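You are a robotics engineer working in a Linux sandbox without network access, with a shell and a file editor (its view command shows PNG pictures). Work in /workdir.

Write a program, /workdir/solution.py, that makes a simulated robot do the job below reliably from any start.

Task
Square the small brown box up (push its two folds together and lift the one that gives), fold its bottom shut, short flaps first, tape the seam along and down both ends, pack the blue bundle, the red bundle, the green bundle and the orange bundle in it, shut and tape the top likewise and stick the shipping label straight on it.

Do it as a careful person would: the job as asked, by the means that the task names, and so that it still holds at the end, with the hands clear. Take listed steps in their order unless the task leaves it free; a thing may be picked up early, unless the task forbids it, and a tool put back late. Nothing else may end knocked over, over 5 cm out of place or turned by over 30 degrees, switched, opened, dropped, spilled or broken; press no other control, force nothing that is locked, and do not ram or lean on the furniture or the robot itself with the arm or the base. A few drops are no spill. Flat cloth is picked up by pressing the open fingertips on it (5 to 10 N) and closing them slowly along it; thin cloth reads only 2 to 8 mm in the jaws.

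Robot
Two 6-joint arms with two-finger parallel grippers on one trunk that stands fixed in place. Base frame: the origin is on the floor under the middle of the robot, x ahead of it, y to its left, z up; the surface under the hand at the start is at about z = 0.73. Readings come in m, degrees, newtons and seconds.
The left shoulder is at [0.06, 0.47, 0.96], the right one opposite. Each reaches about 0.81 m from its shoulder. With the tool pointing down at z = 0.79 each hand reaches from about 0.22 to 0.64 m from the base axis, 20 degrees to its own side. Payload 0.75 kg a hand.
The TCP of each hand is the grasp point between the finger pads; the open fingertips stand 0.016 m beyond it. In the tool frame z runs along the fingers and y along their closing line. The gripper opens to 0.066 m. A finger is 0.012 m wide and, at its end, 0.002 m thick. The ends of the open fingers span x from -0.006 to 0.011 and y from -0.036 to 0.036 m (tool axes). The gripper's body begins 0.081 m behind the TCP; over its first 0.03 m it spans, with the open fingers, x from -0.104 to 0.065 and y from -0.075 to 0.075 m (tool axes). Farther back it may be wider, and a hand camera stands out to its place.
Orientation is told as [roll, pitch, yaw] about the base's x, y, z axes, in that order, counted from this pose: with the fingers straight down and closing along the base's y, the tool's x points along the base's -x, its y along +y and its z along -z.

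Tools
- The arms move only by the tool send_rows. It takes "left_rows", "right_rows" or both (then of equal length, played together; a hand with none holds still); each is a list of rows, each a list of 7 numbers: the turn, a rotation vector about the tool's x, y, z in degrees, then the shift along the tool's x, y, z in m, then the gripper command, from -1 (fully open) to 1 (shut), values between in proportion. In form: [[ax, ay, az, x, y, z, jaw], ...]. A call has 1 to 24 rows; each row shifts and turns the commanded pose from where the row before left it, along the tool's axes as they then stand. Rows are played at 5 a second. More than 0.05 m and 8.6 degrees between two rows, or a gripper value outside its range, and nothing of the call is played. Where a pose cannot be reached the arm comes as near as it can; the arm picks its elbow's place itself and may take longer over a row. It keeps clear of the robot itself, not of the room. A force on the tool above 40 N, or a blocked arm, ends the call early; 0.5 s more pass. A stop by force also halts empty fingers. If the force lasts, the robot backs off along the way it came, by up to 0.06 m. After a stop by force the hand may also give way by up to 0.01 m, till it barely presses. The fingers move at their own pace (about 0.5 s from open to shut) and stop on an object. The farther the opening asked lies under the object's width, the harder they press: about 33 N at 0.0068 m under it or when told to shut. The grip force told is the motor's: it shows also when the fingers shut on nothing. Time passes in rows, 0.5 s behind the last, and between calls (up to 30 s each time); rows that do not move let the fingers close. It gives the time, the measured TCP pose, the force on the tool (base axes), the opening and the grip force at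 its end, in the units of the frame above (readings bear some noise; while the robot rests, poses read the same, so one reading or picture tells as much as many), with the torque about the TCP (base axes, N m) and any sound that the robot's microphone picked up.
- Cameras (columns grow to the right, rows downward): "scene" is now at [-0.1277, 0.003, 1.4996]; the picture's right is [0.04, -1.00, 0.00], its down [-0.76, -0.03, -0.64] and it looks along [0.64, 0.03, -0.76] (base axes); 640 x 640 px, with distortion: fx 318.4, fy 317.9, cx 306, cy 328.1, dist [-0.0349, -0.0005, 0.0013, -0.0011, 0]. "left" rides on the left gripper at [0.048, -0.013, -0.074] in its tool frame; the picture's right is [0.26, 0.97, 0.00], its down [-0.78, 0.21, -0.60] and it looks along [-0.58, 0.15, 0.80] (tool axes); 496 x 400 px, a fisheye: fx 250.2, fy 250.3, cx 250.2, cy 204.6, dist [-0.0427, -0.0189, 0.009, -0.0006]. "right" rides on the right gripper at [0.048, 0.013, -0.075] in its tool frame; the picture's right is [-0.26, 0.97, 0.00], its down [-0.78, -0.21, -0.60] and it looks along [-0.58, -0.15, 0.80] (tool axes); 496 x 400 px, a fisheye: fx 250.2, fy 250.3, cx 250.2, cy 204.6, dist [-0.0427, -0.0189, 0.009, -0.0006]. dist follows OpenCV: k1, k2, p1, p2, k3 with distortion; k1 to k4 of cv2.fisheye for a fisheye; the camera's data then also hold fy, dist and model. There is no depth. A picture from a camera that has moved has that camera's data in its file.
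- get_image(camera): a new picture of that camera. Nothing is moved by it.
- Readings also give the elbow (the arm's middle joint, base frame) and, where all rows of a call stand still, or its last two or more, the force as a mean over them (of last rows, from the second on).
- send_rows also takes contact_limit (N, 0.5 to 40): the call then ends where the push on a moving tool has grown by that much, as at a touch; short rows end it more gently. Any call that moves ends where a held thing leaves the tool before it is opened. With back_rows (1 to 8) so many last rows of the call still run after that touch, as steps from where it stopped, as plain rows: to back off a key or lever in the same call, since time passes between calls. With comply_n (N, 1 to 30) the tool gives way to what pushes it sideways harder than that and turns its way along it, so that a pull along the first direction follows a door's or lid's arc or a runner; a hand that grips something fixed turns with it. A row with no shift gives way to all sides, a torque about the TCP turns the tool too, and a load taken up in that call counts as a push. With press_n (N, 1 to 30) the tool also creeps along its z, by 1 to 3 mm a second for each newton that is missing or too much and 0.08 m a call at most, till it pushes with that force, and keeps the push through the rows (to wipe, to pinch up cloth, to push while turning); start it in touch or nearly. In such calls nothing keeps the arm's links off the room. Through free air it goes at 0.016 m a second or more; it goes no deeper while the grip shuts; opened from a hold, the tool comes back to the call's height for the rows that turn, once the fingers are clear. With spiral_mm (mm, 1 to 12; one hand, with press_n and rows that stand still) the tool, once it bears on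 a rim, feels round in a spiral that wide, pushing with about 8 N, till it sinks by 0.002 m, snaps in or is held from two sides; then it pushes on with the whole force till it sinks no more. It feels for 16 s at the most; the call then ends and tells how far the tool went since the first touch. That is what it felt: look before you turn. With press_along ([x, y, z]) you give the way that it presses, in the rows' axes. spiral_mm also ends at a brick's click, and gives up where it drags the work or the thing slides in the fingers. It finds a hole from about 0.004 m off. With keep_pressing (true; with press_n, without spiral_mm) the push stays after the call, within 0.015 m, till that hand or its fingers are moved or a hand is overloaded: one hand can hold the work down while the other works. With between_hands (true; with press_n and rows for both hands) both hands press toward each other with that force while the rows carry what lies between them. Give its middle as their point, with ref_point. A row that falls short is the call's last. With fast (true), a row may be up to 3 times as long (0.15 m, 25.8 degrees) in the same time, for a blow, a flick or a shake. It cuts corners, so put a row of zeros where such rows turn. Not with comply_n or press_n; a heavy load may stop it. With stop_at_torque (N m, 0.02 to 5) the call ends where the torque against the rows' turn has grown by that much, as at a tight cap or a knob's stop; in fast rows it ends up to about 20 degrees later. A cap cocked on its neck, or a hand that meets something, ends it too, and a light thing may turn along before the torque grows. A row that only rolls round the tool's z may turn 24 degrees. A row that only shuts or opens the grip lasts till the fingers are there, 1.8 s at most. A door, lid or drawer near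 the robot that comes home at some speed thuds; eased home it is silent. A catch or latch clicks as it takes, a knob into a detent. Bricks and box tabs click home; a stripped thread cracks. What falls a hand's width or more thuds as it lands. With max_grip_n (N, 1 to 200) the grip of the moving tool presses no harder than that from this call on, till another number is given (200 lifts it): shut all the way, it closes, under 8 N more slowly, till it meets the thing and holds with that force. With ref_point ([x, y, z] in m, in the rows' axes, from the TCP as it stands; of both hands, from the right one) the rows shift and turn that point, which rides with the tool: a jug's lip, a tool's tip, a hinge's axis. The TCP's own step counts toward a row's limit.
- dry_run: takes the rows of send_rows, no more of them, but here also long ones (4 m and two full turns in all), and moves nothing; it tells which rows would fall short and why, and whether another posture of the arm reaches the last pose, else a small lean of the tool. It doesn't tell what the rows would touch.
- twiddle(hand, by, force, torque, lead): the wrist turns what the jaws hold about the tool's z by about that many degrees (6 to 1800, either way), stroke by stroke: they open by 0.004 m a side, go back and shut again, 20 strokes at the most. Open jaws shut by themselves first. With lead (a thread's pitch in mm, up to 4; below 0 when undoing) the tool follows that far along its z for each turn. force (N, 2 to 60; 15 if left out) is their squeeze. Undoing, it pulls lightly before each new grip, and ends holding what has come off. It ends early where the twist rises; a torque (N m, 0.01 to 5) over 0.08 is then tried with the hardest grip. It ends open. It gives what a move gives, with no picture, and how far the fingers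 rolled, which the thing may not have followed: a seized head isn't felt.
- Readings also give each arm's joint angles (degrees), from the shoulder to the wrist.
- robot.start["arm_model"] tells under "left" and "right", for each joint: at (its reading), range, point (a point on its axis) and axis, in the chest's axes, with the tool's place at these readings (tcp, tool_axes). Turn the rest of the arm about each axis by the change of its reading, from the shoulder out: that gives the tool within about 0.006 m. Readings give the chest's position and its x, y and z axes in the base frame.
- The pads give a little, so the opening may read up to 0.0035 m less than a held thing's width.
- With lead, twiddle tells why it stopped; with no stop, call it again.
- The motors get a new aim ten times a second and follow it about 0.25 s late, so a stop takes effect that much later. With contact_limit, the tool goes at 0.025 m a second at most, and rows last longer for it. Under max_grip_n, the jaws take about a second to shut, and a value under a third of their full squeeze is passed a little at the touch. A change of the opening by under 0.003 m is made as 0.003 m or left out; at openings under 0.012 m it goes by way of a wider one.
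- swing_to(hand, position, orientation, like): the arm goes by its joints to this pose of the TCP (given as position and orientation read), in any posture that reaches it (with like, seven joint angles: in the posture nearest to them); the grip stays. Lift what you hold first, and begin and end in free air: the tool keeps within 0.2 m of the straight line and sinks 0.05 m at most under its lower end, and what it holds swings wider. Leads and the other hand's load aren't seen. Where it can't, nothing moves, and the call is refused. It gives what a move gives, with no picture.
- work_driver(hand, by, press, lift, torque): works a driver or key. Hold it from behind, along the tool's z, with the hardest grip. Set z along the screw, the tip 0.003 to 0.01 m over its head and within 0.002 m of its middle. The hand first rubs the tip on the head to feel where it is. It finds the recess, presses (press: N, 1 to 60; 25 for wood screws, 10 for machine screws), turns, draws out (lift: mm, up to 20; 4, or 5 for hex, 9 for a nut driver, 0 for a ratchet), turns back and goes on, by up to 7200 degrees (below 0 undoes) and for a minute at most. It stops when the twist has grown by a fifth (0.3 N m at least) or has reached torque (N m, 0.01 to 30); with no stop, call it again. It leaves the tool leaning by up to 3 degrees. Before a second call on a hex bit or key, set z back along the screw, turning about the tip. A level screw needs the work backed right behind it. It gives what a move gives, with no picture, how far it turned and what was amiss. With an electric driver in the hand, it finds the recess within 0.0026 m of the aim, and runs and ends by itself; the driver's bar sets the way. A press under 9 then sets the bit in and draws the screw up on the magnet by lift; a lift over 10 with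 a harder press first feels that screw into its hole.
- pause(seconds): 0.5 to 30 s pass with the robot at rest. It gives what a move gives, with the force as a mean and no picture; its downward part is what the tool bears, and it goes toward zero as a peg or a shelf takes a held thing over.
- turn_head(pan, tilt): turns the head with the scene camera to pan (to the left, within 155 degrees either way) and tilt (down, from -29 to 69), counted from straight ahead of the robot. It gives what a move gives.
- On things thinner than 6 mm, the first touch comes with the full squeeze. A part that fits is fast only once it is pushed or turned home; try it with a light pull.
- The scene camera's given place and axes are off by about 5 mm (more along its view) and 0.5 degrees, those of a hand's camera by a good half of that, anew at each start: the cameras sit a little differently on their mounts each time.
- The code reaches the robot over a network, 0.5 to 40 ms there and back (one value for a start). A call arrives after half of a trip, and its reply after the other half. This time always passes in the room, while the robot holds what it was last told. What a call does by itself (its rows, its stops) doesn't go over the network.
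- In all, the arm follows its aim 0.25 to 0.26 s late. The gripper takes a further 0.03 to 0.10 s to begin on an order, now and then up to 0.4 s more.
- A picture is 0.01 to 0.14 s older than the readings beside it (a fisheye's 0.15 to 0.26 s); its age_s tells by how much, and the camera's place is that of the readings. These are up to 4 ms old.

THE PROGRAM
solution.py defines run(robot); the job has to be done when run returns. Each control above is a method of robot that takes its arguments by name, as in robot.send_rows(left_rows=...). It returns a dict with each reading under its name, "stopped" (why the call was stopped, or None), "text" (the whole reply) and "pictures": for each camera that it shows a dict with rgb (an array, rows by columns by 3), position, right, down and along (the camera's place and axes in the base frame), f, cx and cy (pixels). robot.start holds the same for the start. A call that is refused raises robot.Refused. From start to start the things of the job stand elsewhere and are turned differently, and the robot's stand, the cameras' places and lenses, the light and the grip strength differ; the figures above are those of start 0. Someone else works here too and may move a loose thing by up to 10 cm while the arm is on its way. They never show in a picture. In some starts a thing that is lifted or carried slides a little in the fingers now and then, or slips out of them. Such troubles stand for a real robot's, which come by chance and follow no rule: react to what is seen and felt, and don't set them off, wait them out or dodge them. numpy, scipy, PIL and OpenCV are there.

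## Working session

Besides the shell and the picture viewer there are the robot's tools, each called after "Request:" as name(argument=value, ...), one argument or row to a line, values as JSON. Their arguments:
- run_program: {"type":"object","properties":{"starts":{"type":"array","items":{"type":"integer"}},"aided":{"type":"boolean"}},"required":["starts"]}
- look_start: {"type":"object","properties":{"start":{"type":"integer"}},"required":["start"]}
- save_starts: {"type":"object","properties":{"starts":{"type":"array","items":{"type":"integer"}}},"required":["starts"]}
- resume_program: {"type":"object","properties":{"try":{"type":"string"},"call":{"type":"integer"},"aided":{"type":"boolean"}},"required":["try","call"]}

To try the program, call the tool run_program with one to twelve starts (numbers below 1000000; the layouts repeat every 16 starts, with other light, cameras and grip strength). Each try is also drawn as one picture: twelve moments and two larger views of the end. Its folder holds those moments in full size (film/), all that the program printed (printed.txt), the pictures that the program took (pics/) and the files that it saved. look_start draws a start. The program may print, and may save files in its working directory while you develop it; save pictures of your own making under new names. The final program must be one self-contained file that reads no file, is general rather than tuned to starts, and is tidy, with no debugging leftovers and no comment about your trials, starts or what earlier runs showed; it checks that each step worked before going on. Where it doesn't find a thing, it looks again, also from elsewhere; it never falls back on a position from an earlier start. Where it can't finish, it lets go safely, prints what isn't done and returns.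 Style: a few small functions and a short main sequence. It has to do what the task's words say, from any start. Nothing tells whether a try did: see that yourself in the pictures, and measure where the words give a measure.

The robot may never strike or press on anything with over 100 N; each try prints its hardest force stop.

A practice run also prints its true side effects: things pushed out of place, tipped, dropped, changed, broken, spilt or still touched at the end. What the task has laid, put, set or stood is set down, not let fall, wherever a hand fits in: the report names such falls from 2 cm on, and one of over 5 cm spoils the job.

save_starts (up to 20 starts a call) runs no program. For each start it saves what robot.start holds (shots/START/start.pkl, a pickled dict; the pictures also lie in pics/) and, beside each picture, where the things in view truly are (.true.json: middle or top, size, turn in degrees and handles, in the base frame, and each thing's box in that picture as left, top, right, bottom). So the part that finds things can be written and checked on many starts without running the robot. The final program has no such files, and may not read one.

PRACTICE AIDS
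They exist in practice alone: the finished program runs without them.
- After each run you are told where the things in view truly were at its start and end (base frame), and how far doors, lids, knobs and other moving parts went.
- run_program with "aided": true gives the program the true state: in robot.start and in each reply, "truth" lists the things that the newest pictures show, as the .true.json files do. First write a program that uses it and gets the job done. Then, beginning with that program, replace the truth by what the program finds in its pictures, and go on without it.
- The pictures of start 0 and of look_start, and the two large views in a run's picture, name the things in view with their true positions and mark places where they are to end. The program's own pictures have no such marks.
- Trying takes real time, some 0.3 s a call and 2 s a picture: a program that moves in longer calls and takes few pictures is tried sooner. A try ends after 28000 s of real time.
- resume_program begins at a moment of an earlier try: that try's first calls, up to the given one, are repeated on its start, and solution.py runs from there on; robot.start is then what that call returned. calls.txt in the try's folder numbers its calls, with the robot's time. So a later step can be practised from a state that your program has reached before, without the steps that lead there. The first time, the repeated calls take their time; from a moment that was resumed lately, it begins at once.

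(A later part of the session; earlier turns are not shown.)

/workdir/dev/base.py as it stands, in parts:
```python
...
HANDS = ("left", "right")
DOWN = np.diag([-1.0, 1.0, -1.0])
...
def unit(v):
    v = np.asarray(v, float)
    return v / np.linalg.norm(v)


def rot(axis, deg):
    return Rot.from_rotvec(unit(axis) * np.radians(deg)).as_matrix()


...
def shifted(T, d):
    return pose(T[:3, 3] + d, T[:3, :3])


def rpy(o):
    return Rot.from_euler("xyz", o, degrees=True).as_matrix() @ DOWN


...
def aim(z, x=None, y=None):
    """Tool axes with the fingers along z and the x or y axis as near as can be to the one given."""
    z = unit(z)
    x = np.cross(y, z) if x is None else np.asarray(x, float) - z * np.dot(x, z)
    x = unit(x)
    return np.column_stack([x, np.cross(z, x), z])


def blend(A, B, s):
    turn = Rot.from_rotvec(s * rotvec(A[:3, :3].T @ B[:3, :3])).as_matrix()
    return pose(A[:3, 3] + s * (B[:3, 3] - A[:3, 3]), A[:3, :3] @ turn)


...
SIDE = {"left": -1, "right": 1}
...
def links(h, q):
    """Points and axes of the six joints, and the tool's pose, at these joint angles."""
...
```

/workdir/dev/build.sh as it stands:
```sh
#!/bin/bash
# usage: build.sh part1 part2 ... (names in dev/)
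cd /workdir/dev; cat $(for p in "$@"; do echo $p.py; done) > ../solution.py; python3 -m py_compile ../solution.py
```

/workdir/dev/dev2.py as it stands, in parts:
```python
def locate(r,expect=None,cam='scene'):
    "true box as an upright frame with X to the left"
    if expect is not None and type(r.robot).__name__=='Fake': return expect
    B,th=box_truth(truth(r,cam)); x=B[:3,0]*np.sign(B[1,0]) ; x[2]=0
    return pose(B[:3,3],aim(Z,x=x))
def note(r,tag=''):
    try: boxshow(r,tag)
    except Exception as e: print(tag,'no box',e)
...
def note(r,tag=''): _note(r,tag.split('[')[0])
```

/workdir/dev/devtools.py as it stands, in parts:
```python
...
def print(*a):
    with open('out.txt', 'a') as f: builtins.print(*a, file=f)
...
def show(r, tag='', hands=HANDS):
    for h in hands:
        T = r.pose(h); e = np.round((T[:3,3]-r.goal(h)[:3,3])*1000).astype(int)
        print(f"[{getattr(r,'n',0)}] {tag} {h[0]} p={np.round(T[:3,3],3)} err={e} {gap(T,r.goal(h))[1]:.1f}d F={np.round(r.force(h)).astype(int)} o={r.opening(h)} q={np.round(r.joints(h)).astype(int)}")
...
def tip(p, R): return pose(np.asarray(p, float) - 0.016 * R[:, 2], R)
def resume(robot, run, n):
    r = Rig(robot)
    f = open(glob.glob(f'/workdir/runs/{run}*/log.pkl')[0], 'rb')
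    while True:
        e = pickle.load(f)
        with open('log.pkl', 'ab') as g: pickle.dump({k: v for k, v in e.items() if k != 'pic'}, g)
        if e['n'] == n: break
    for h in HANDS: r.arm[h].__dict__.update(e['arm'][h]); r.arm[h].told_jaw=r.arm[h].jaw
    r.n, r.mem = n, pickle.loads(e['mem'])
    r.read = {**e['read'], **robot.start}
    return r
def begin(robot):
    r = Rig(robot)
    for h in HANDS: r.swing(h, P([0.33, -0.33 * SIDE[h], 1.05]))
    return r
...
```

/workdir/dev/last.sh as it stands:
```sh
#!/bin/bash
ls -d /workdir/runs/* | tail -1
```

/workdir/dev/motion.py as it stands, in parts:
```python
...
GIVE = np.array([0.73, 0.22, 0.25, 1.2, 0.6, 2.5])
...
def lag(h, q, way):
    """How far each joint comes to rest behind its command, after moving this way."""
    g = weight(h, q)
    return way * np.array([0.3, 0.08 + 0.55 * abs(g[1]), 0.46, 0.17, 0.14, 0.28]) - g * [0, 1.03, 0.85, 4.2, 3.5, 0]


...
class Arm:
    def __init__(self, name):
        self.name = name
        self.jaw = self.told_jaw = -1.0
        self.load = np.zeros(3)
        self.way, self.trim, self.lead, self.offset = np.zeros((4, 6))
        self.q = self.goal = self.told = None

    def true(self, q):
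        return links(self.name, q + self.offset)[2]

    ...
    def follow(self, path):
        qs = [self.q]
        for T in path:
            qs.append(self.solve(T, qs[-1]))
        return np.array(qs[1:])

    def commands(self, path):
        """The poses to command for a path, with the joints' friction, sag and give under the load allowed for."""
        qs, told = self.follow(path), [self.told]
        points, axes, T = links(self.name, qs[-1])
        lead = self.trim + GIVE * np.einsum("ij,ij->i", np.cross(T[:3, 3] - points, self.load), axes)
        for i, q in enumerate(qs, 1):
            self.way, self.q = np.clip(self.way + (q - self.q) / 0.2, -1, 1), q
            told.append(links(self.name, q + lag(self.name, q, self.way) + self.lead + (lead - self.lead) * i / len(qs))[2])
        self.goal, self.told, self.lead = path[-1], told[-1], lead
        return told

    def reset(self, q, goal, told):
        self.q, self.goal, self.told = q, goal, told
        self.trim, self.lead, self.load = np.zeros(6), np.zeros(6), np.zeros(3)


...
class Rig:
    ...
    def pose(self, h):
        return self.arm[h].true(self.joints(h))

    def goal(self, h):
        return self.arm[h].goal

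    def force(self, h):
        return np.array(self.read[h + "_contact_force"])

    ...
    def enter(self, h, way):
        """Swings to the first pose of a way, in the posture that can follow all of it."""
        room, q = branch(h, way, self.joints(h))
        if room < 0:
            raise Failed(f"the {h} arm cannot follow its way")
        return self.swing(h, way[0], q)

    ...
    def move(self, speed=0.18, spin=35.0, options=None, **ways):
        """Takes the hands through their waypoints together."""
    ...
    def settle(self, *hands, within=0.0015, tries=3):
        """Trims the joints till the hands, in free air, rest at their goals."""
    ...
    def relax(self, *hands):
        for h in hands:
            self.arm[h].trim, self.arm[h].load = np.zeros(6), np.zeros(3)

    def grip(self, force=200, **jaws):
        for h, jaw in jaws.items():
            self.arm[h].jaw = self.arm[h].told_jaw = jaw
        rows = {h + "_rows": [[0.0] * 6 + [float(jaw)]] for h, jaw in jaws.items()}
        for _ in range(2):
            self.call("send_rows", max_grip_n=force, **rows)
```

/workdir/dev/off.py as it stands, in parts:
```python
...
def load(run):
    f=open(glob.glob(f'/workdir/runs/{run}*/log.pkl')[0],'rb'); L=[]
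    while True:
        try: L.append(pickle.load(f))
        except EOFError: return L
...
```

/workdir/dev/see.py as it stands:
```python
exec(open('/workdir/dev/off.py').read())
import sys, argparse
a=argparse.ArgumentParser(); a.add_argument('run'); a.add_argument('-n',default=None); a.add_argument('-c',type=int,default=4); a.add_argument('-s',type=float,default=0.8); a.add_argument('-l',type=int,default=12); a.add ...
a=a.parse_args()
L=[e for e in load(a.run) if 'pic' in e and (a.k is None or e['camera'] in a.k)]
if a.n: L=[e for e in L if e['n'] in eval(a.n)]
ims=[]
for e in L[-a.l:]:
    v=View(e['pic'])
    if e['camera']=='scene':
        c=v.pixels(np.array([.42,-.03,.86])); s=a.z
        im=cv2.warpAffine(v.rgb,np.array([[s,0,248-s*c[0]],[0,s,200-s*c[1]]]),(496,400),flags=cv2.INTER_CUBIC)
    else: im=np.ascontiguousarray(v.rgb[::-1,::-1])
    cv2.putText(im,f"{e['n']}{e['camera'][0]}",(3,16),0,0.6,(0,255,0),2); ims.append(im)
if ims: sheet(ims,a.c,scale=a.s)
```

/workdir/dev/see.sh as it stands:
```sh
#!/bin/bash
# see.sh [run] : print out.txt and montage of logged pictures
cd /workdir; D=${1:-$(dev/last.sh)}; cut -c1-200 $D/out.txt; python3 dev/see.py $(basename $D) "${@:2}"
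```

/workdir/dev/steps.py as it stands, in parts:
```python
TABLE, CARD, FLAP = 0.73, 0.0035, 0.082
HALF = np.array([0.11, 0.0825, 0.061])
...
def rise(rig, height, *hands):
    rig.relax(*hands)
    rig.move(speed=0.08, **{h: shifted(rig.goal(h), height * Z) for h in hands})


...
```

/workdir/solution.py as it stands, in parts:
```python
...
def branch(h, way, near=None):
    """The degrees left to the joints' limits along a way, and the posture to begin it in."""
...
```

```bash
cd /workdir; python3 - <<'EOF'
import json,glob,numpy as np
for s in range(16):
    d=json.load(open(glob.glob(f'shots/{s}/pics/*scene.true.json')[0])); d=d if isinstance(d,list) else d['things']
    print(s,' | '.join(f"{t['name'][:3]} {t['centre'][0]:.2f},{t['centre'][1]:.2f} {t['yaw']:.0f}" + (f" {t['size']}" if s in (0,5) else '') for t in d if 'flap' not in t['name'] and 'wall' not in t['name'] and 'inside' not in t['name']))
EOF
cat dev/layouts.py | head -40
```

```text
0 sma 0.37,-0.00 -67 [0.22, 0.121, 0.004] | blu 0.31,0.22 -81 [0.147, 0.037, 0.1] | red 0.46,0.27 17 [0.147, 0.037, 0.1] | gre 0.62,0.33 106 [0.147, 0.037, 0.1] | ora 0.48,0.17 -3 [0.147, 0.037, 0.1] | shi 0.46,-0.37 -90 [0.076, 0.114, 0.0] | lea 0.71,-0.12 -88 [0.42, 0.193, 0.265]
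1 sma 0.45,0.02 -90 | blu 0.31,0.31 121 | red 0.42,0.26 -91 | gre 0.50,0.26 -89 | ora 0.61,0.31 31 | shi 0.52,-0.34 -90 | lab 0.55,-0.34 -90
2 sma 0.45,0.02 -90 | blu 0.33,0.26 -88 | red 0.43,0.30 116 | gre 0.53,0.27 -101 | ora 0.66,0.31 -161 | shi 0.52,-0.34 -90 | lab 0.55,-0.34 -90
3 sma 0.45,0.07 -90 | blu 0.28,0.12 89 | red 0.35,0.30 -39 | gre 0.51,0.28 -95 | ora 0.64,0.35 -141 | shi 0.39,-0.27 -105 | lab 0.42,-0.27 -105
4 sma 0.42,0.03 -90 | blu 0.30,0.22 -96 | red 0.42,0.24 94 | gre 0.55,0.27 75 | ora 0.66,0.27 96 | shi 0.48,-0.32 -99
5 sma 0.45,0.07 -90 [0.22, 0.121, 0.004] | blu 0.30,0.28 -77 [0.147, 0.037, 0.1] | red 0.40,0.36 96 [0.147, 0.037, 0.1] | gre 0.50,0.23 -14 [0.147, 0.037, 0.1] | ora 0.66,0.32 45 [0.147, 0.037, 0.1] | shi 0.49,-0.27 -93 [0.076, 0.114, 0.0] | lab 0.52,-0.27 -93 [0.12, 0.118, 0.075]
6 blu 0.31,0.35 113 | red 0.41,0.34 91 | gre 0.50,0.31 -89 | ora 0.61,0.32 -138 | shi 0.52,-0.29 -90 | lab 0.55,-0.29 -90 | lea 0.73,-0.01 -90
7 sma 0.47,0.03 -91 | blu 0.31,0.26 77 | red 0.41,0.24 -106 | gre 0.51,0.23 -98 | ora 0.70,0.25 48 | shi 0.49,-0.32 -98
8 sma 0.40,-0.05 -72 | blu 0.31,0.21 91 | red 0.42,0.19 -90 | gre 0.52,0.17 -96 | ora 0.64,0.23 87 | shi 0.53,-0.36 -98
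9 blu 0.34,0.19 83 | red 0.35,0.30 174 | gre 0.43,0.18 -106 | ora 0.63,0.20 -156 | shi 0.52,-0.39 -90 | lab 0.55,-0.39 -90 | lea 0.73,-0.11 -90
10 blu 0.38,0.28 -120 | red 0.47,0.21 -91 | gre 0.53,0.32 -88 | ora 0.69,0.22 59 | shi 0.55,-0.38 -83 | lab 0.57,-0.38 -83
11 blu 0.31,0.42 71 | red 0.41,0.35 -113 | gre 0.51,0.40 -96 | ora 0.64,0.45 106 | shi 0.53,-0.21 -87 | lab 0.56,-0.21 -87
12 blu 0.37,0.33 -88 | red 0.46,0.30 -104 | gre 0.56,0.27 -91 | ora 0.67,0.26 6 | shi 0.53,-0.33 -71
13 sma 0.42,0.04 -93 | blu 0.30,0.26 78 | red 0.43,0.38 131 | gre 0.55,0.23 -98 | ora 0.70,0.30 -91 | shi 0.49,-0.32 -101
14 blu 0.31,0.22 73 | red 0.42,0.21 -91 | gre 0.53,0.19 -72 | ora 0.61,0.28 -87 | shi 0.52,-0.39 -90 | lea 0.73,-0.11 -90 | lab 0.55,-0.39 -90
15 sma 0.45,0.02 -90 | blu 0.29,0.35 -101 | red 0.41,0.28 -86 | gre 0.48,0.33 -79 | ora 0.59,0.35 112 | shi 0.52,-0.34 -90 | lea 0.73,-0.06 -90
exec(open('/workdir/dev/off.py').read())
import json
def things(s):
    T={}
    for f in glob.glob(f'/workdir/shots/{s}/pics/*.true.json'):
        d=json.load(open(f))
        for t in (d if isinstance(d,list) else d['things']): T[t['name']]=t
    if 'small brown box' not in T:
        for k,dy in (('small brown box left wall',-0.028),('small brown box back wall',0.164)):
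            if k in T:
                a=-np.array(T[k]['axis']); yaw=np.degrees(np.arctan2(a[1],a[0])); T['small brown box']={'centre':list(np.round(np.array(T[k]['centre'])+rot(Z,yaw)@[0,dy,0],3)),'yaw':round(yaw-90)}
    return T
def rect(c,size,yaw):
    R=rot(Z,yaw)[:2,:2]; return np.array(c[:2])+np.array([[1,1],[1,-1],[-1,-1],[-1,1]])*np.array(size[:2])/2@R.T
if __name__=='__main__':
    ims=[]
    for s in range(16):
        T=things(s); im=np.full((250,440,3),255,np.uint8)
        f=lambda p: np.round(np.stack([220-p[:,1]*330,290-p[:,0]*330],1)).astype(np.int32)
        if 'small brown box' not in T: print(s,list(T)); continue
        b=T['small brown box']; B=pose(b['centre'],rot(Z,b['yaw']+90))
        for P in ([[-.143,.11],[.143,.11],[.143,-.275],[-.143,-.275]],[[-.061,.11],[.061,.11],[.061,-.275],[-.061,-.275]]):
            cv2.polylines(im,[f(at(B,np.c_[P,np.zeros(4)]))],True,(160,100,0),1)
        gaps=[]
        for k,t in T.items():
            if 'box' in k or 'size' not in t: continue
            P=rect(t['centre'],t['size'],t['yaw']); col={'blue':(0,0,255),'red':(255,0,0),'green':(0,160,0),'orange':(255,140,0)}.get(k.split()[0],(0,0,0))
            cv2.polylines(im,[f(P)],True,col,1)
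            if 'bundle' in k:
                Q=at(inv(B),np.c_[np.concatenate([np.linspace(P[i],P[(i+1)%4],30) for i in range(4)]),np.zeros(120)]); Q=Q[np.abs(Q[:,0])<.07]
                if len(Q): gaps.append(Q[:,1].min()-.11)
        cv2.line(im,(0,int(290-.23*330)),(440,int(290-.23*330)),(128,128,128)); cv2.line(im,(220,240),(220,250),(0,0,0))
        cv2.putText(im,str(s),(3,16),0,0.6,(0,0,0),2); ims.append(im)
        lab=T.get('shipping label'); l=at(inv(B),lab['centre']) if lab else None
        print(s,b['centre'][:2],b['yaw'],'left gap',np.round(min(gaps),3) if gaps else None,'label',lab and (lab['centre'][:2],lab['yaw']),np.round(l[:2],3) if lab else '', 'leaf',T.get('leaflet',{}).get('centre'),T.get('leaflet',{}).get('yaw'),'gun',T.get('red tape gun',{}).get('centre'),T.get('red tape gun',{}).get('yaw'))
    sheet(ims,4)
```

```bash
cd /workdir; python3 - <<'EOF'
s=open('dev/motion.py').read()
old=s[s.index("        qs, told = self.follow(path), [self.told]"):s.index("    def reset(self")]
new='''        qs, told = self.follow(path), [self.told]
        for i, q in enumerate(qs, 1):
            points, axes, T = links(self.name, q)
            load, trim = (old + (new - old) * i / len(qs) for old, new in zip(self.lead, (self.load, self.trim)))
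            give = GIVE * np.einsum("ij,ij->i", np.cross(T[:3, 3] - points, load), axes)
            self.way, self.q = np.clip(self.way + (q - self.q) / 0.2, -1, 1), q
            told.append(links(self.name, q + lag(self.name, q, self.way) + trim + give)[2])
        self.goal, self.told, self.lead = path[-1], told[-1], (self.load, self.trim)
        return told

'''
s=s.replace(old,new)
s=s.replace('''        self.load = np.zeros(3)
        self.way, self.trim, self.lead, self.offset = np.zeros((4, 6))
        self.q = self.goal = self.told = None
''','''        self.way, self.offset = np.zeros((2, 6))
        self.reset(None, None, None)
''')
s=s.replace('''        self.trim, self.lead, self.load = np.zeros(6), np.zeros(6), np.zeros(3)
''','''        self.lead = self.load, self.trim = np.zeros(3), np.zeros(6)
''')
open('dev/motion.py','w').write(s)
s=open('dev/devtools.py').read()
s=s.replace("r.arm[h].told_jaw=r.arm[h].jaw\n","r.arm[h].told_jaw=r.arm[h].jaw; r.arm[h].lead=(r.arm[h].load,r.arm[h].trim)\n")
open('dev/devtools.py','w').write(s)
EOF
cat >> dev/steps.py <<'EOF'


def resting(x, y, az, tilt, depth, lift=0.0):
    """The box on the table, its upper end tilted toward the robot; depth is from its middle to its lower end."""
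    t = np.radians(tilt)
    return pose([x, y, TABLE + lift + (HALF[1] + CARD) * abs(np.sin(t)) + depth * np.cos(t)], rot(Z, az) @ rot(X, -tilt))


def carry(rig, start, way, grips, squeeze=0.0, speed=0.12):
    """Takes the box from its pose through those of the way, with the hands on it as the grips tell."""
    for A, B in zip([start] + way, way):
        for h in grips:
            rig.arm[h].load = squeeze * SIDE[h] * B[:3, 0]
        rig.move(speed=speed, **{h: [blend(A, B, s) @ G for s in np.linspace(0, 1, 7)[1:]] for h, G in grips.items()})
        note(rig)


def on_end_wall(h, away=0.0, cone=22):
    up = unit(Y + Z)
    fingers = SIDE[h] * X * np.cos(np.radians(cone)) - up * np.sin(np.radians(cone))
    return tip([-SIDE[h] * (HALF[0] + CARD + away), 0.038, 0.015], aim(fingers, x=-up))


def lay_down(rig, box, x, y):
    """Squeezes the box between the fingertips and lays it on its side, the taped end away from the robot."""
    x0, y0, az = *box[:2, 3], np.degrees(np.arctan2(box[1, 0], box[0, 0]))
    way = [resting(x0 + (x - x0) * s, y0 + (y - y0) * s, az + (90 - az) * min(1, 1.5 * s), -90 * s, 0.143, 0.015) for s in np.linspace(0, 1, 4)]
    way.append(resting(x, y, 90, -90, 0.143))
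    grips = {h: on_end_wall(h) for h in HANDS}
    rig.grip(left=-1, right=-1)
    for h in HANDS:
        outside = box @ on_end_wall(h, 0.025)
        rig.enter(h, [shifted(outside, 0.1 * Z), outside] + [B @ grips[h] for B in way])
    rig.move(**{h: box @ on_end_wall(h, 0.025) for h in HANDS})
    rig.settle(*HANDS)
    rig.move(speed=0.03, **{h: box @ grips[h] for h in HANDS})
    carry(rig, box, [box] + way, grips, SQUEEZE)
    rig.relax(*HANDS)
    rig.move(speed=0.04, **{h: way[-1] @ on_end_wall(h, 0.025) for h in HANDS})
    rise(rig, 0.1, *HANDS)
    return way[-1] @ pose(R=rot(X, 180))


SQUEEZE = 8.0
EOF
cat > dev/e27.py <<'EOF'
def run(robot):
    r = resume(robot,'047',364); box=locate(r,r.mem['box'])
    B=lay_down(r,box,0.45,-0.03); note(r); show(r)
EOF
dev/build.sh base motion devtools steps dev2 e27; python3 dev/fake.py 047 364 | tail -20; cat /tmp/fake/out.txt | tail -2
```

```text
LIMIT 8 right [  12.   48.   73.   65.  100. -175.]
LIMIT 8 right [  13.   48.   74.   65.   99. -176.]
LIMIT 9 right [  15.   48.   74.   65.  100. -176.]
dry ok: calls 24 time 21
[388]  l p=[0.473 0.124 0.983] err=[ 4  1 24] 2.8d F=[ 5 -4  2] o=0.066 q=[  19   35   82 -102  -80  109]
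[388]  r p=[ 0.473 -0.185  0.98 ] err=[ 4 -1 22] 2.6d F=[5 1 2] o=0.066 q=[ 12  33  87  75  85 -75]
```

```bash
cd /workdir; cat dev/off.py | head -30; cat > /tmp/t.py <<'EOF'
exec(open('/workdir/solution.py').read()); print=builtins.print
for x0,y0,az in ((.388,-.084,142),(.37,-.07,145),(.39,-.09,138)):
  x,y=.45,-.03
  way = [resting(x0 + (x - x0) * s, y0 + (y - y0) * s, az + (90 - az) * min(1, 1.5 * s), -90 * s, 0.143, 0.015) for s in np.linspace(0, 1, 4)]
  for h in HANDS:
    for cone in (22,28):
     for ua in (30,45,60):
      for fl in (1,-1):
        up=Y*np.sin(np.radians(ua))+Z*np.cos(np.radians(ua))
        f=SIDE[h] * X * np.cos(np.radians(cone)) - up * np.sin(np.radians(cone))
        G=tip([-SIDE[h] * (HALF[0] + CARD), 0.038, 0.015], aim(f, x=-up*fl))
        room,q=branch(h,[B@G for B in way]); print(az,h,cone,ua,fl,round(room),None if q is None else np.round(q))
EOF
python3 /tmp/t.py
```

```text
# offline helpers
for _p in ['base','motion','box','cam']: exec(open(f'/workdir/dev/{_p}.py').read())
import pickle, glob
from PIL import Image
np.set_printoptions(precision=4, suppress=True, linewidth=200)
def load(run):
    f=open(glob.glob(f'/workdir/runs/{run}*/log.pkl')[0],'rb'); L=[]
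    while True:
        try: L.append(pickle.load(f))
        except EOFError: return L
def sheet(ims,cols=3,out='/tmp/m.png',scale=1):
    ims=[Image.fromarray(np.ascontiguousarray(i)) for i in ims]
    ims=[i.resize((int(i.width*scale),int(i.height*scale)),Image.LANCZOS) for i in ims] if scale!=1 else ims
    w=max(i.width for i in ims);h=max(i.height for i in ims)
    W=Image.new('RGB',(w*min(cols,len(ims)),h*((len(ims)+cols-1)//cols)))
    for k,i in enumerate(ims): W.paste(i,((k%cols)*w,(k//cols)*h))
    W.save(out)
def draw(v,segs,im=None,col=(0,255,0),T=None,up=1):
    if im is None: im=cv2.resize(v.rgb,None,fx=up,fy=up,interpolation=cv2.INTER_CUBIC)
    for a,b in segs:
        px=v.pixels(np.linspace(a,b,20),T)
        cv2.polylines(im,[np.round(((px+0.5)*up-0.5)*16).astype(np.int32)],False,col,1,cv2.LINE_AA,4)
    return im
def flat_segs(c):
    x,y=c
    S=[]
    def rect(x0,x1,y0,y1,z): 
        p=[(x+x0,y+y0,z),(x+x1,y+y0,z),(x+x1,y+y1,z),(x+x0,y+y1,z)]
        S.extend((p[i],p[(i+1)%4]) for i in range(4))
    rect(-.143,.143,-.275,-.055,.743); rect(-.139,.139,-.055,.11,.742)
142 left 22 30 1 17 [ 86.  32. 102.  82. -55. -80.]
142 left 22 30 -1 -103 [ 86.  32. 102. -98.  55. -80.]
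142 left 22 45 1 22 [ 87.  35.  99.  84. -62. -95.]
142 left 22 45 -1 -104 [ 87.  35.  99. -96.  62. -95.]
142 left 22 60 1 26 [  88.   39.   96.   83.  -68. -107.]
142 left 22 60 -1 -90 [ 88.  39.  96.  83. -68.  73.]
142 left 28 30 1 15 [ 86.  32.  98.  93. -54. -90.]
142 left 28 30 -1 -110 [ 86.  32.  98. -87.  54. -90.]
142 left 28 45 1 20 [  87.   36.   94.   93.  -63. -103.]
142 left 28 45 -1 -110 [  87.   36.   94.  -87.   63. -103.]
142 left 28 60 1 26 [  89.   40.   91.   91.  -70. -114.]
142 left 28 60 -1 -97 [ 89.  40.  91.  91. -70.  66.]
142 right 22 30 1 19 [  14.   51.   64.   61.  104. -155.]
142 right 22 30 -1 19 [ 14.  51.  64.  61. 104.  25.]
142 right 22 45 1 3 [  13.   50.   69. -115. -102.    8.]
142 right 22 45 -1 20 [ 13.  50.  69.  65. 102.   8.]
142 right 22 60 1 4 [  12.   50.   73. -111. -101.   -9.]
142 right 22 60 -1 20 [ 12.  50.  73.  69. 101.  -9.]
142 right 28 30 1 19 [  14.   47.   69.   58.   98. -156.]
142 right 28 30 -1 19 [14. 47. 69. 58. 98. 24.]
142 right 28 45 1 10 [  13.   45.   76. -116.  -95.    6.]
142 right 28 45 -1 24 [13. 45. 76. 64. 95.  6.]
142 right 28 60 1 10 [  11.   45.   80. -110.  -95.  -11.]
142 right 28 60 -1 25 [ 11.  45.  80.  70.  95. -11.]
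145 left 22 30 1 17 [ 89.  32. 102.  87. -59. -81.]
145 left 22 30 -1 -103 [ 89.  32. 102. -93.  59. -81.]
145 left 22 45 1 22 [ 90.  35.  99.  88. -66. -95.]
145 left 22 45 -1 -104 [ 90.  35.  99. -92.  66. -95.]
145 left 22 60 1 26 [  91.   39.   96.   88.  -72. -108.]
145 left 22 60 -1 -90 [ 91.  39.  96.  88. -72.  72.]
145 left 28 30 1 15 [ 89.  32.  98.  96. -59. -90.]
145 left 28 30 -1 -110 [ 89.  32.  98. -84.  59. -90.]
145 left 28 45 1 20 [  90.   36.   94.   97.  -67. -102.]
145 left 28 45 -1 -110 [  90.   36.   94.  -83.   67. -102.]
145 left 28 60 1 26 [  91.   41.   90.   95.  -75. -114.]
145 left 28 60 -1 -97 [ 91.  41.  90.  95. -75.  66.]
145 right 22 30 1 18 [  17.   52.   63.   61.  105. -155.]
145 right 22 30 -1 18 [ 17.  52.  63.  61. 105.  25.]
145 right 22 45 1 3 [  15.   50.   69.   65.  102. -172.]
145 right 22 45 -1 20 [ 15.  50.  69.  65. 102.   8.]
145 right 22 60 1 4 [  15.   50.   72. -111. -101.   -9.]
145 right 22 60 -1 20 [ 15.  50.  72.  69. 101.  -9.]
145 right 28 30 1 19 [  17.   47.   69.   58.   99. -156.]
145 right 28 30 -1 19 [17. 47. 69. 58. 99. 24.]
145 right 28 45 1 9 [  15.   46.   75. -116.  -96.    6.]
145 right 28 45 -1 24 [15. 46. 75. 64. 96.  6.]
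145 right 28 60 1 10 [  14.   46.   79. -110.  -95.  -11.]
145 right 28 60 -1 24 [ 14.  46.  79.  70.  95. -11.]
138 left 22 30 1 17 [ 84.  30. 106.  76. -51. -77.]
138 left 22 30 -1 -103 [  84.   30.  106. -104.   51.  -77.]
138 left 22 45 1 22 [ 86.  33. 103.  78. -58. -92.]
138 left 22 45 -1 -104 [  86.   33.  103. -102.   58.  -92.]
138 left 22 60 1 26 [  87.   37.  101.   78.  -65. -104.]
138 left 22 60 -1 -90 [ 87.  37. 101.  78. -65.  76.]
138 left 28 30 1 15 [ 84.  30. 102.  88. -50. -88.]
138 left 28 30 -1 -110 [ 84.  30. 102. -92.  50. -88.]
138 left 28 45 1 20 [  86.   34.   98.   88.  -58. -100.]
138 left 28 45 -1 -110 [  86.   34.   98.  -92.   58. -100.]
138 left 28 60 1 26 [  87.   38.   95.   87.  -66. -111.]
138 left 28 60 -1 -97 [ 87.  38.  95.  87. -66.  69.]
138 right 22 30 1 17 [  12.   47.   72.   61.  100. -158.]
138 right 22 30 -1 20 [ 12.  47.  72.  61. 100.  22.]
138 right 22 45 1 7 [  11.   46.   77. -114.  -98.    5.]
138 right 22 45 -1 24 [11. 46. 77. 66. 98.  5.]
138 right 22 60 1 7 [  10.   46.   80. -110.  -98.  -12.]
138 right 22 60 -1 24 [ 10.  46.  80.  70.  98. -12.]
138 right 28 30 1 17 [  13.   43.   77.   59.   94. -158.]
138 right 28 30 -1 19 [13. 43. 77. 59. 94. 22.]
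138 right 28 45 1 13 [  11.   42.   83. -115.  -92.    4.]
138 right 28 45 -1 24 [11. 42. 83. 65. 92.  4.]
138 right 28 60 1 13 [  10.   42.   87. -109.  -92.  -14.]
138 right 28 60 -1 28 [ 10.  42.  87.  71.  92. -14.]
```

```bash
cd /workdir; python3 - <<'EOF'
s=open('dev/steps.py').read()
s=s.replace("def on_end_wall(h, away=0.0, cone=22):\n    up = unit(Y + Z)","def on_end_wall(h, away=0.0, cone=24):\n    up = rot(X, -33) @ Z").replace("away), 0.038, 0.015]","away), 0.038, 0.022]")
open('dev/steps.py','w').write(s)
EOF
dev/build.sh base motion devtools steps dev2 e27; python3 dev/fake.py 047 364 | tail -20; cat /tmp/fake/out.txt | tail -2
```

```text
dry ok: calls 24 time 21
[388]  l p=[0.481 0.124 0.983] err=[ 4  1 25] 2.9d F=[ 5 -4  2] o=0.066 q=[  18   40   74 -102  -86  122]
[388]  r p=[ 0.481 -0.185  0.98 ] err=[ 3 -2 23] 2.7d F=[5 1 2] o=0.066 q=[ 12  37  80  75  91 -62]
```

Request:
resume_program(
  try="047_start15",
  call=364,
  aided=true,
)

```text
start 15: the program ran to its end; ended at 394 s after 25 calls; force stops 3, the hardest at 45 N; side effects: none; picture: runs/048_start15/film.png
truly, at the start (base frame, m): small brown box middle [0.446, 0.022, 0.732], turned -90.0 degrees; blue bundle middle [0.291, 0.351, 0.78], turned -101.0 degrees; small brown box inside top [0.391, 0.022, 0.816], turned -90.0 degrees; red bundle middle [0.411, 0.281, 0.78], turned -86.0 degrees; green bundle middle [0.484, 0.33, 0.78], turned -79.0 degrees; orange bundle middle [0.586, 0.354, 0.78], turned 112.0 degrees; shipping label middle [0.521, -0.34, 0.805], turned -90.0 degrees; small brown box left bottom flap middle [0.347, 0.05, 0.739], turned to 0.0 degrees (shut 90.0, open 0.0); small brown box front bottom flap middle [0.343, 0.022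, 0.732], turned to 0.0 degrees (shut 90.0, open 0.0); small brown box left wall middle [0.446, 0.05, 0.739], turned to 2.0 degrees (shut 90.0, open 0.0); small brown box back bottom flap middle [0.343, -0.142, 0.741], turned to 0.0 degrees (shut 90.0, open 0.0); small brown box back wall middle [0.446, -0.142, 0.741], turned to 178.0 degrees (shut 90.0, open 0.0); small brown box left top flap middle [0.545, 0.05, 0.739], turned to 0.0 degrees (shut 90.0, open 0.0); small brown box front top flap middle [0.549, 0.022, 0.732], turned to 0.0 degrees (shut 90.0, open 0.0); small brown box back top flap middle [0.549, -0.142, 0.741], turned to 0.0 degrees (shut 90.0, open 0.0); leaflet middle [0.735, -0.06, 0.863], turned -90.0 degrees
truly, at the end (base frame, m): small brown box middle [0.375, -0.122, 0.874], turned -56.0 degrees; blue bundle middle [0.291, 0.351, 0.78], turned -101.0 degrees; small brown box inside top [0.445, -0.076, 0.928], turned -56.0 degrees; red bundle middle [0.401, 0.338, 0.78], turned -85.0 degrees; green bundle middle [0.484, 0.33, 0.78], turned -79.0 degrees; orange bundle middle [0.586, 0.354, 0.78], turned 112.0 degrees; shipping label middle [0.521, -0.34, 0.805], turned -90.0 degrees; small brown box right bottom flap middle [0.487, -0.136, 0.929], turned to 91.5 degrees (shut 90.0, open 0.0); small brown box left bottom flap middle [0.407, -0.021, 0.929], turned to 91.7 degrees (shut 90.0, open 0.0); small brown box back bottom flap middle [0.484, -0.058, 0.934], turned to 90.3 degrees (shut 90.0, open 0.0); small brown box left wall middle [0.385, 0.015, 0.874], turned to 87.7 degrees (shut 90.0, open 0.0); small brown box front bottom flap middle [0.41, -0.099, 0.934], turned to 90.3 degrees (shut 90.0, open 0.0); small brown box back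 wall middle [0.518, -0.034, 0.874], turned to 92.3 degrees (shut 90.0, open 0.0); small brown box right wall middle [0.509, -0.171, 0.874], turned to 87.7 degrees (shut 90.0, open 0.0); small brown box left top flap middle [0.384, 0.015, 0.775], turned to -1.2 degrees (shut 90.0, open 0.0); small brown box back top flap middle [0.515, -0.037, 0.771], turned to 6.2 degrees (shut 90.0, open 0.0)
truly, parts that move: small brown box left bottom flap turns from 90 (shut) to 0 (open) degrees: 0 at the start, 0 to 92.3 on the way, 91.7 at the end; small brown box front bottom flap turns from 90 (shut) to 0 (open) degrees: 0 at the start, 0 to 90.3 on the way, 90.3 at the end; small brown box left wall turns from 90 (shut) to 0 (open) degrees: 2 at the start, 2 to 87.7 on the way, 87.7 at the end; small brown box back bottom flap turns from 90 (shut) to 0 (open) degrees: 0 at the start, 0 to 90.3 on the way, 90.3 at the end; small brown box back wall turns from 90 (shut) to 0 (open) degrees: 178 at the start, 92.3 to 178 on the way, 92.3 at the end; small brown box left top flap turns from 90 (shut) to 0 (open) degrees: 0 at the start, -1.4 to 0 on the way, -1.2 at the end; small brown box front top flap turns from 90 (shut) to 0 (open) degrees: 0 at the start, -2.2 to 2.1 on the way, -1.7 at the end; small brown box back top flap turns from 90 (shut) to 0 (open) degrees: 0 at the start, -0.5 to 16.7 on the way, 6.2 at the end
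```

```bash
cd /workdir; dev/see.sh "" -l 8 -s 0.6 -c 4; python3 - <<'EOF'
exec(open('dev/off.py').read())
for e in load('048'):
    if e['n']>364: 
        r=e['read']; print(e['n'],e['name'],r['time_s'],r['left_contact_force'],r['right_contact_force'],(r['stopped'] or '')[:60])
EOF
```

```text
[376]  box=[ 0.393 -0.088  0.874] az=144 Z=[ 0.  0. -1.] th=87.7 Bb90 fb90 ft1 lb92 lt0 | l[-4 -1 -2] r[ 4 -4  5]
[378]  box=[ 0.393 -0.089  0.874] az=143 Z=[ 0. -0. -1.] th=87.7 Bb90 fb90 ft1 lb92 lt0 | l[-4  0 -4] r[ 4 -4  3]
[380]  box=[ 0.398 -0.073  0.874] az=125 Z=[-0.  0. -1.] th=87.7 Bb90 Bt1 fb90 ft1 lb92 lt0 | l[ 0 -4  5] r[-14  21   7]
[382]  box=[ 0.396 -0.075  0.874] az=125 Z=[-0. -0. -1.] th=87.7 Bb90 Bt0 fb90 ft2 lb92 lt0 | l[-12 -11   4] r[-2 17 24]
   STOP 383 stopped in row 5 (right hand): the force on the tool passed its limit at 43 N (the readings are
[384]  box=[ 0.429 -0.06   0.873] az=123 Z=[-0.02 -0.01 -1.  ] th=87.7 Bb90 Bt16 fb90 ft-2 lb92 lt-1 | l[0 0 0] r[0 0 0]
   STOP 385 stopped in row 5 (right hand): the force on the tool passed its limit at 45 N (the readings are
[386]  box=[ 0.437 -0.058  0.873] az=122 Z=[-0.03 -0.02 -1.  ] th=87.7 Bb90 Bt16 fb90 ft-2 lb92 lt-1 | l[0 0 0] r[0 0 0]
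   STOP 387 stopped in row 11 (right hand): the force on the tool passed its limit at 40 N (the readings ar
[389]  box=[ 0.447 -0.078  0.874] az=124 Z=[-0. -0. -1.] th=87.7 Bb90 Bt6 fb90 ft-2 lb92 lt-1 | l[-1  0  5] r[ 0  1 -5]
[389]  l p=[0.468 0.105 0.984] err=[-1  0  5] 0.3d F=[ 0 -1 -5] o=0.0655 q=[  21   40   74 -101  -85  122]
[389]  r p=[ 0.497 -0.173  1.068] err=[ 0  1 -5] 0.8d F=[ 1  0 -4] o=0.0655 q=[ 12  33  75  83  91 -61]
365 get_image 366.0 [4.2, -3.1, 2.5] [4.0, 1.9, 2.3] 
366 send_rows 367.2 [3.2, -2.1, 0.6] [4.3, 1.6, 1.8] 
367 send_rows 368.0 [3.1, -2.1, 0.4] [4.7, 2.0, 0.5] 
368 swing_to 371.6 [0.4, -0.4, 2.4] [3.6, 1.4, 1.2] 
369 swing_to 374.6 [1.9, 0.5, 0.8] [-13.0, -1.9, 0.2] 
370 send_rows 375.7 [0.8, -1.8, 2.5] [1.7, 0.7, 3.1] 
371 send_rows 376.4 [0.0, -0.9, 2.2] [-2.4, -1.4, 2.2] 
372 send_rows 377.1 [-0.5, -1.4, 0.9] [-8.0, -1.6, 1.2] 
373 send_rows 377.9 [0.8, -0.5, 2.8] [-10.7, -2.8, 1.4] 
374 send_rows 379.4 [-3.8, 10.1, 3.3] [13.8, 1.1, -3.1] 
375 send_rows 380.1 [-11.1, 17.0, 3.2] [15.0, -6.0, -2.8] 
376 get_image 380.1 [-11.1, 17.0, 3.2] [15.0, -6.0, -2.8] 
377 send_rows 381.0 [-10.4, 8.7, -5.0] [7.7, -6.3, -4.1] 
378 get_image 381.0 [-10.4, 8.7, -5.0] [7.7, -6.3, -4.1] 
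379 send_rows 383.7 [3.1, -5.7, -3.0] [9.1, 2.4, -2.6] 
380 get_image 383.7 [3.1, -5.7, -3.0] [9.1, 2.4, -2.6] 
381 send_rows 386.1 [-6.5, 3.6, 0.4] [6.8, 1.9, 7.1] 
382 get_image 386.1 [-6.5, 3.6, 0.4] [6.8, 1.9, 7.1] 
383 send_rows 387.6 [7.0, -0.5, -0.5] [6.8, -0.7, 0.2] stopped in row 5 (right hand): the force on the tool passed 
384 get_image 387.6 [7.0, -0.5, -0.5] [6.8, -0.7, 0.2] 
385 send_rows 389.0 [8.6, -1.3, 0.3] [5.8, 1.1, 1.1] stopped in row 5 (right hand): the force on the tool passed 
386 get_image 389.0 [8.6, -1.3, 0.3] [5.8, 1.1, 1.1] 
387 send_rows 391.6 [2.4, -1.2, -3.1] [-2.5, -2.8, 3.0] stopped in row 11 (right hand): the force on the tool passed
388 send_rows 393.6 [-0.1, -0.6, -5.3] [0.7, -0.1, -3.5] 
389 get_image 393.6 [-0.1, -0.6, -5.3] [0.7, -0.1, -3.5] 
```

View /tmp/m.png

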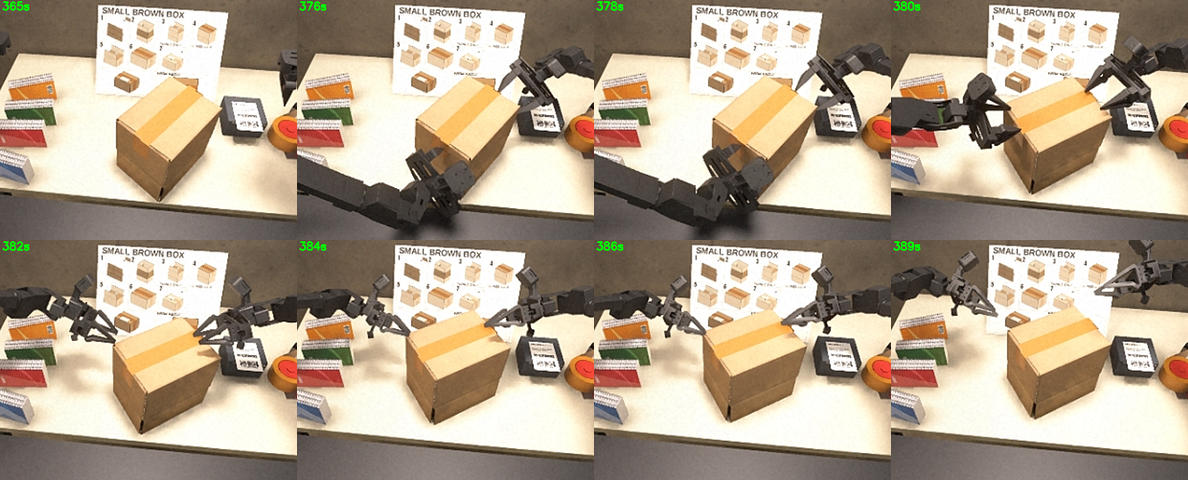

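```bash
cd /workdir; ls runs/035*; cat dev/e16.py; cat runs/035*/out.txt | cut -c1-180; sed -n 1,12p dev/e14.py; cat runs/030*/out.txt | cut -c1-150 | head -30
```

```text
calls.txt
film
film.png
log.pkl
out.txt
pics
printed.txt
solution.py
def run(robot):
    r = resume(robot,'033',190)
    r.move(**{h:shifted(r.goal(h),[0,0,0.04]) for h in HANDS}); park(r)
    B,th,t=boxshow(r); B=pose([*B[:2,3],0.873],aim(-Z,x=B[:3,0]))
    steps=[(-10,15),(5,22),(15,25),(25,28),(40,32),(55,35),(75,40),(93,40)]
    W={}
    for h in HANDS:
        s=-SIDE[h]
        def way(flip,k):
            w=[padpush(B,LONG,s,-1,a,l,flip,0.0215,out=0.06,hinge=0.0,aside=k) for a,l in steps]
            return [shifted(w[0],[0,0,0.04])]+w
        W[h]=best(h,[way(f,k) for k in (0,10,-10,20,-20,30,-30) for f in (1,-1)])
        r.enter(h,W[h]); show(r,'',[h])
    for i in range(1,len(steps)+1):
        r.move(speed=0.04,**{h:W[h][i] for h in HANDS}); boxshow(r,str(steps[i-1]))
    r.move(speed=0.06,**{h:[w[-2],w[-3],w[-4],shifted(w[-5],[0,0,0.04])] for h,w in W.items()}); boxshow(r,'free')
    park(r); boxshow(r)
[6]  l p=[0.445 0.053 0.754] err=[ 5 -7 24] 1.6d F=[-9 11 23] o=0.0 q=[47 58 55  0 66 47]
[6]  r p=[ 0.329 -0.331  1.05 ] err=[-1 -1  0] 0.3d F=[4 3 1] o=0.0 q=[ 27 -11 104   0  87  27]
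down (0.43, -0.15) -0.012 (array([-6, -7,  2]), array([ 0, -1,  2])) (array([ 7,  7, -4]), array([0, 0, 0])) (array([-7, -7,  3]), array([ 0,  0, -1]))
down (0.43, -0.15) 0.005 (array([ -6, -12,   9]), array([ 10, -12,   5])) (array([6, 8, 0]), array([-1,  9,  6])) (array([ -6, -14,  11]), array([ 12, -16,   5]))
down (0.515, -0.15) 0.005 (array([ -8, -10,   8]), array([ 12, -13,   5])) (array([10, 10, -2]), array([-2,  9,  5])) (array([ -8, -11,   4]), array([ 11, -13,   5]))
pitch (0.43, -0.15) -0.012 (array([-3, -6,  4]), array([-1,  0,  0])) (array([ 2,  6, -5]), array([ 0,  1, -1])) (array([-2, -4,  4]), array([-1,  1,  0]))
pitch (0.43, -0.15) 0.005 (array([-2, -5,  7]), array([3, 4, 7])) (array([2, 4, 0]), array([3, 5, 7])) (array([-2, -6,  8]), array([3, 4, 7]))
pitch (0.515, -0.15) 0.005 (array([-4, -6,  7]), array([4, 4, 8])) (array([ 6,  5, -3]), array([5, 1, 7])) (array([-2, -5,  8]), array([4, 3, 8]))
roll (0.43, -0.15) -0.012 (array([-4, -4,  4]), array([-1,  1, -1])) (array([ 5,  2, -5]), array([ 0,  1, -1])) (array([-5, -4,  4]), array([0, 0, 0]))
roll (0.43, -0.15) 0.005 (array([-4, -3,  6]), array([ 5, -1,  5])) (array([ 5,  4, -2]), array([0, 5, 4])) (array([-5, -5,  7]), array([ 6, -2,  5]))
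roll (0.515, -0.15) 0.005 (array([-8, -9,  9]), array([  8, -10,   6])) (array([ 7, 12, -5]), array([-13,  26,   7])) (array([-7, -7,  6]), array([ 10, -13,   6]))
[61]  box=[ 0.462 -0.069  0.816] az=92 Z=[1.   0.03 0.  ] th=2.0 Bb0 Bt0 fb0 ft0 lb0 lt0 | l[11 -9 24] r[-1 -1  0]
def run(robot):
    r = begin(robot); r.grip(left=1,right=1)
    def drag(R,p,z,press,tag):
        r.move(right=tip([*p,z+0.02],R)); r.move(speed=0.04,right=tip([*p,z-press],R))
        out=[]
        for dy in (0.03,-0.03,0.03):
            r.move(speed=0.04,right=tip([p[0],p[1]+dy,z-press],R)); out.append((np.round(r.force('right')).astype(int),np.round((r.pose('right')[:3,3]-r.goal('right')[:3,3])*1000).astype(int)))
        print(tag,p,press,*out); r.move(right=tip([*p,z+0.02],R))
    r.move(left=tip([0.44,0.06,0.78],DOWN)); r.move(speed=0.04,left=tip([0.44,0.06,0.742-0.028],DOWN)); show(r)
    for R,tag in ((DOWN,'down'),(rpy([0,-48,0]),'pitch'),(rpy([45,0,0]),'roll')):
        drag(R,(0.43,-0.15),0.743,-0.012,tag)
        for x in (0.43,0.515): drag(R,(x,-0.15),0.743,0.005,tag)
[6]  l p=[0.442 0.077 0.753] err=[ 2 -3 17] 0.9d F=[-7  9 20] o=0.0 q=[46 54 63  0 62 46]
[6]  r p=[ 0.33  -0.331  1.05 ] err=[ 0 -1  0] 0.3d F=[5 2 2] o=0.0 q=[ 27 -11 104   0  87  27]
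down -0.01 (array([-6.2, -7.4,  1.7]), array([ 0, -1,  2])) (array([ 7.2,  5.6, -3.6]), array([0, 0, 0])) (array([-6.2, -7.3,  2. ]), array([-1, -2,  
down 0.006 (array([ -4.7, -11.9,  10.6]), array([ 13, -14,   6])) (array([4.8, 7.8, 0.3]), array([-2, 10,  7])) (array([ -5.8, -11.8,  11.4]), array([
down 0.012 (array([-11.2, -20.1,  21.7]), array([ 18, -23,  12])) (array([4.3, 9.3, 5.9]), array([-2, 17, 13])) (array([ -5. , -15.4,  17.2]), array([
pitch -0.01 (array([-4.4, -6.4,  2.8]), array([-2, -2, -1])) (array([ 4.2,  5.7, -4.6]), array([-2,  0, -1])) (array([-3.5, -6.1,  3.4]), array([-1, -
pitch 0.006 (array([ -5.7, -13.9,  15.2]), array([ 15, -16,   9])) (array([1.6, 7.7, 2.2]), array([-4, 13,  9])) (array([ -2.9, -12.8,  12.7]), array(
pitch 0.012 (array([ -6.6, -17.2,  21. ]), array([ 19, -16,  15])) (array([1.6, 8.7, 4.1]), array([-4, 20, 15])) (array([ -5. , -16.5,  19.5]), array(
roll -0.01 (array([-6.1, -4.3,  2.4]), array([ 0, -1,  2])) (array([ 6.5,  4. , -4.2]), array([-1,  1,  1])) (array([-6.4, -3.4,  2.6]), array([-2,  0
roll 0.006 (array([-4.5, -8.9,  9.6]), array([ 11, -10,   8])) (array([ 2.8,  4.6, -0.4]), array([-3,  7,  7])) (array([-3.6, -9.9, 10.7]), array([ 16
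roll 0.012 (array([ -6.2, -13. ,  17.1]), array([ 16, -12,  14])) (array([4. , 7.7, 2.5]), array([-3, 12, 13])) (array([ -2.6, -12.5,  14.6]), array([
[61]  box=[ 0.476 -0.06   0.816] az=97 Z=[ 0.99  0.12 -0.  ] th=2.0 Bb0 Bt-1 fb0 ft0 lb0 lt0 | l[12 -3 17] r[-2 -2  0]
```

```bash
cd /workdir
cat > dev/e28.py <<'EOF'
def run(robot):
    r = begin(robot); r.grip(left=1,right=1)
    def drag(R,p,z,tag):
        r.move(right=tip([*p,z+0.02],R)); r.move(speed=0.04,right=tip([*p,z],R)); r.arm['right'].load=-9*Z; r.move(right=tip([*p,z],R))
        out=[]
        for dy in (0.025,-0.025):
            r.move(speed=0.05,right=tip([p[0],p[1]+dy,z],R)); out.append((np.round(r.force('right')).astype(int),np.round((r.pose('right')[:3,3]-r.goal('right')[:3,3])*1000).astype(int)))
        print(tag,*out,'dy',out[1][1][1]-out[0][1][1]); r.relax('right'); r.move(right=tip([*p,z+0.02],R))
    r.move(left=tip([0.44,0.08,0.78],DOWN)); r.move(speed=0.04,left=tip([0.44,0.08,0.742-0.028],DOWN)); show(r)
    for a in (-32,-24,-16,-10,-5,0,5,10,16,24,32):
        drag(rpy([0,a,0]),(0.43,-0.15),0.743,f'pitch {a} toolx_z {rpy([0,a,0])[2,0]:.2f}')
    for a in (10,20,30): drag(rpy([a,0,0]),(0.43,-0.15),0.743,f'roll {a}')
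EOF
dev/build.sh base motion devtools steps dev2 e28; python3 dev/fake.py 15 | tail
```

```text
LIMIT 69 right [ 36.  72.  32.  18. 102.  35.]
dry ok: calls 90 time 97
```

Request:
run_program(
  starts=[15],
  aided=true,
)

```text
start 15: the program ran to its end; ended at 100 s after 90 calls; force stops 1, the hardest at 47 N; side effects: none; picture: runs/049_start15/film.png
truly, at the start (base frame, m): small brown box middle [0.446, 0.022, 0.732], turned -90.0 degrees; blue bundle middle [0.291, 0.351, 0.78], turned -101.0 degrees; small brown box inside top [0.391, 0.022, 0.816], turned -90.0 degrees; red bundle middle [0.411, 0.281, 0.78], turned -86.0 degrees; green bundle middle [0.484, 0.33, 0.78], turned -79.0 degrees; orange bundle middle [0.586, 0.354, 0.78], turned 112.0 degrees; shipping label middle [0.521, -0.34, 0.805], turned -90.0 degrees; small brown box left bottom flap middle [0.347, 0.05, 0.739], turned to 0.0 degrees (shut 90.0, open 0.0); small brown box front bottom flap middle [0.343, 0.022, 0.732], turned to 0.0 degrees (shut 90.0, open 0.0); small brown box left wall middle [0.446, 0.05, 0.739], turned to 2.0 degrees (shut 90.0, open 0.0); small brown box back bottom flap middle [0.343, -0.142, 0.741], turned to 0.0 degrees (shut 90.0, open 0.0); small brown box back wall middle [0.446, -0.142, 0.741], turned to 178.0 degrees (shut 90.0, open 0.0); small brown box left top flap middle [0.545, 0.05, 0.739], turned to 0.0 degrees (shut 90.0, open 0.0); small brown box front top flap middle [0.549, 0.022, 0.732], turned to 0.0 degrees (shut 90.0, open 0.0); small brown box back top flap middle [0.549, -0.142, 0.741], turned to 0.0 degrees (shut 90.0, open 0.0); leaflet middle [0.735, -0.06, 0.863], turned -90.0 degrees
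truly, at the end (base frame, m): small brown box middle [0.453, -0.006, 0.732], turned -89.0 degrees; blue bundle middle [0.291, 0.351, 0.78], turned -101.0 degrees; small brown box inside top [0.399, -0.007, 0.816], turned -89.0 degrees; red bundle middle [0.411, 0.281, 0.78], turned -86.0 degrees; green bundle middle [0.484, 0.33, 0.78], turned -79.0 degrees; orange bundle middle [0.586, 0.354, 0.78], turned 112.0 degrees; shipping label middle [0.521, -0.34, 0.805], turned -90.0 degrees; small brown box back wall middle [0.456, -0.171, 0.741], turned to 178.0 degrees (shut 90.0, open 0.0); small brown box left wall middle [0.453, 0.022, 0.739], turned to 2.0 degrees (shut 90.0, open 0.0); small brown box back bottom flap middle [0.354, -0.173, 0.741], turned to 0.0 degrees (shut 90.0, open 0.0); small brown box left top flap middle [0.551, 0.024, 0.739], turned to 0.0 degrees (shut 90.0, open 0.0); small brown box left bottom flap middle [0.354, 0.02, 0.739], turned to 0.0 degrees (shut 90.0, open 0.0); small brown box front top flap middle [0.556, -0.004, 0.732], turned to 0.0 degrees (shut 90.0, open 0.0); small brown box front bottom flap middle [0.351, -0.008, 0.732], turned to 0.0 degrees (shut 90.0, open 0.0); small brown box back top flap middle [0.559, -0.169, 0.741], turned to 0.0 degrees (shut 90.0, open 0.0); label feeder middle [0.547, -0.34, 0.767], turned -90.0 degrees
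truly, parts that move: small brown box left bottom flap turns from 90 (shut) to 0 (open) degrees: 0 at the start, 0 to 0 on the way, 0 at the end; small brown box front bottom flap turns from 90 (shut) to 0 (open) degrees: 0 at the start, 0 to 0 on the way, 0 at the end; small brown box left wall turns from 90 (shut) to 0 (open) degrees: 2 at the start, 2 to 2 on the way, 2 at the end; small brown box back bottom flap turns from 90 (shut) to 0 (open) degrees: 0 at the start, 0 to 0 on the way, 0 at the end; small brown box back wall turns from 90 (shut) to 0 (open) degrees: 178 at the start, 178 to 178 on the way, 178 at the end; small brown box left top flap turns from 90 (shut) to 0 (open) degrees: 0 at the start, 0 to 0 on the way, 0 at the end; small brown box front top flap turns from 90 (shut) to 0 (open) degrees: 0 at the start, 0 to 0 on the way, 0 at the end; small brown box back top flap turns from 90 (shut) to 0 (open) degrees: 0 at the start, 0 to 0 on the way, 0 at the end
```

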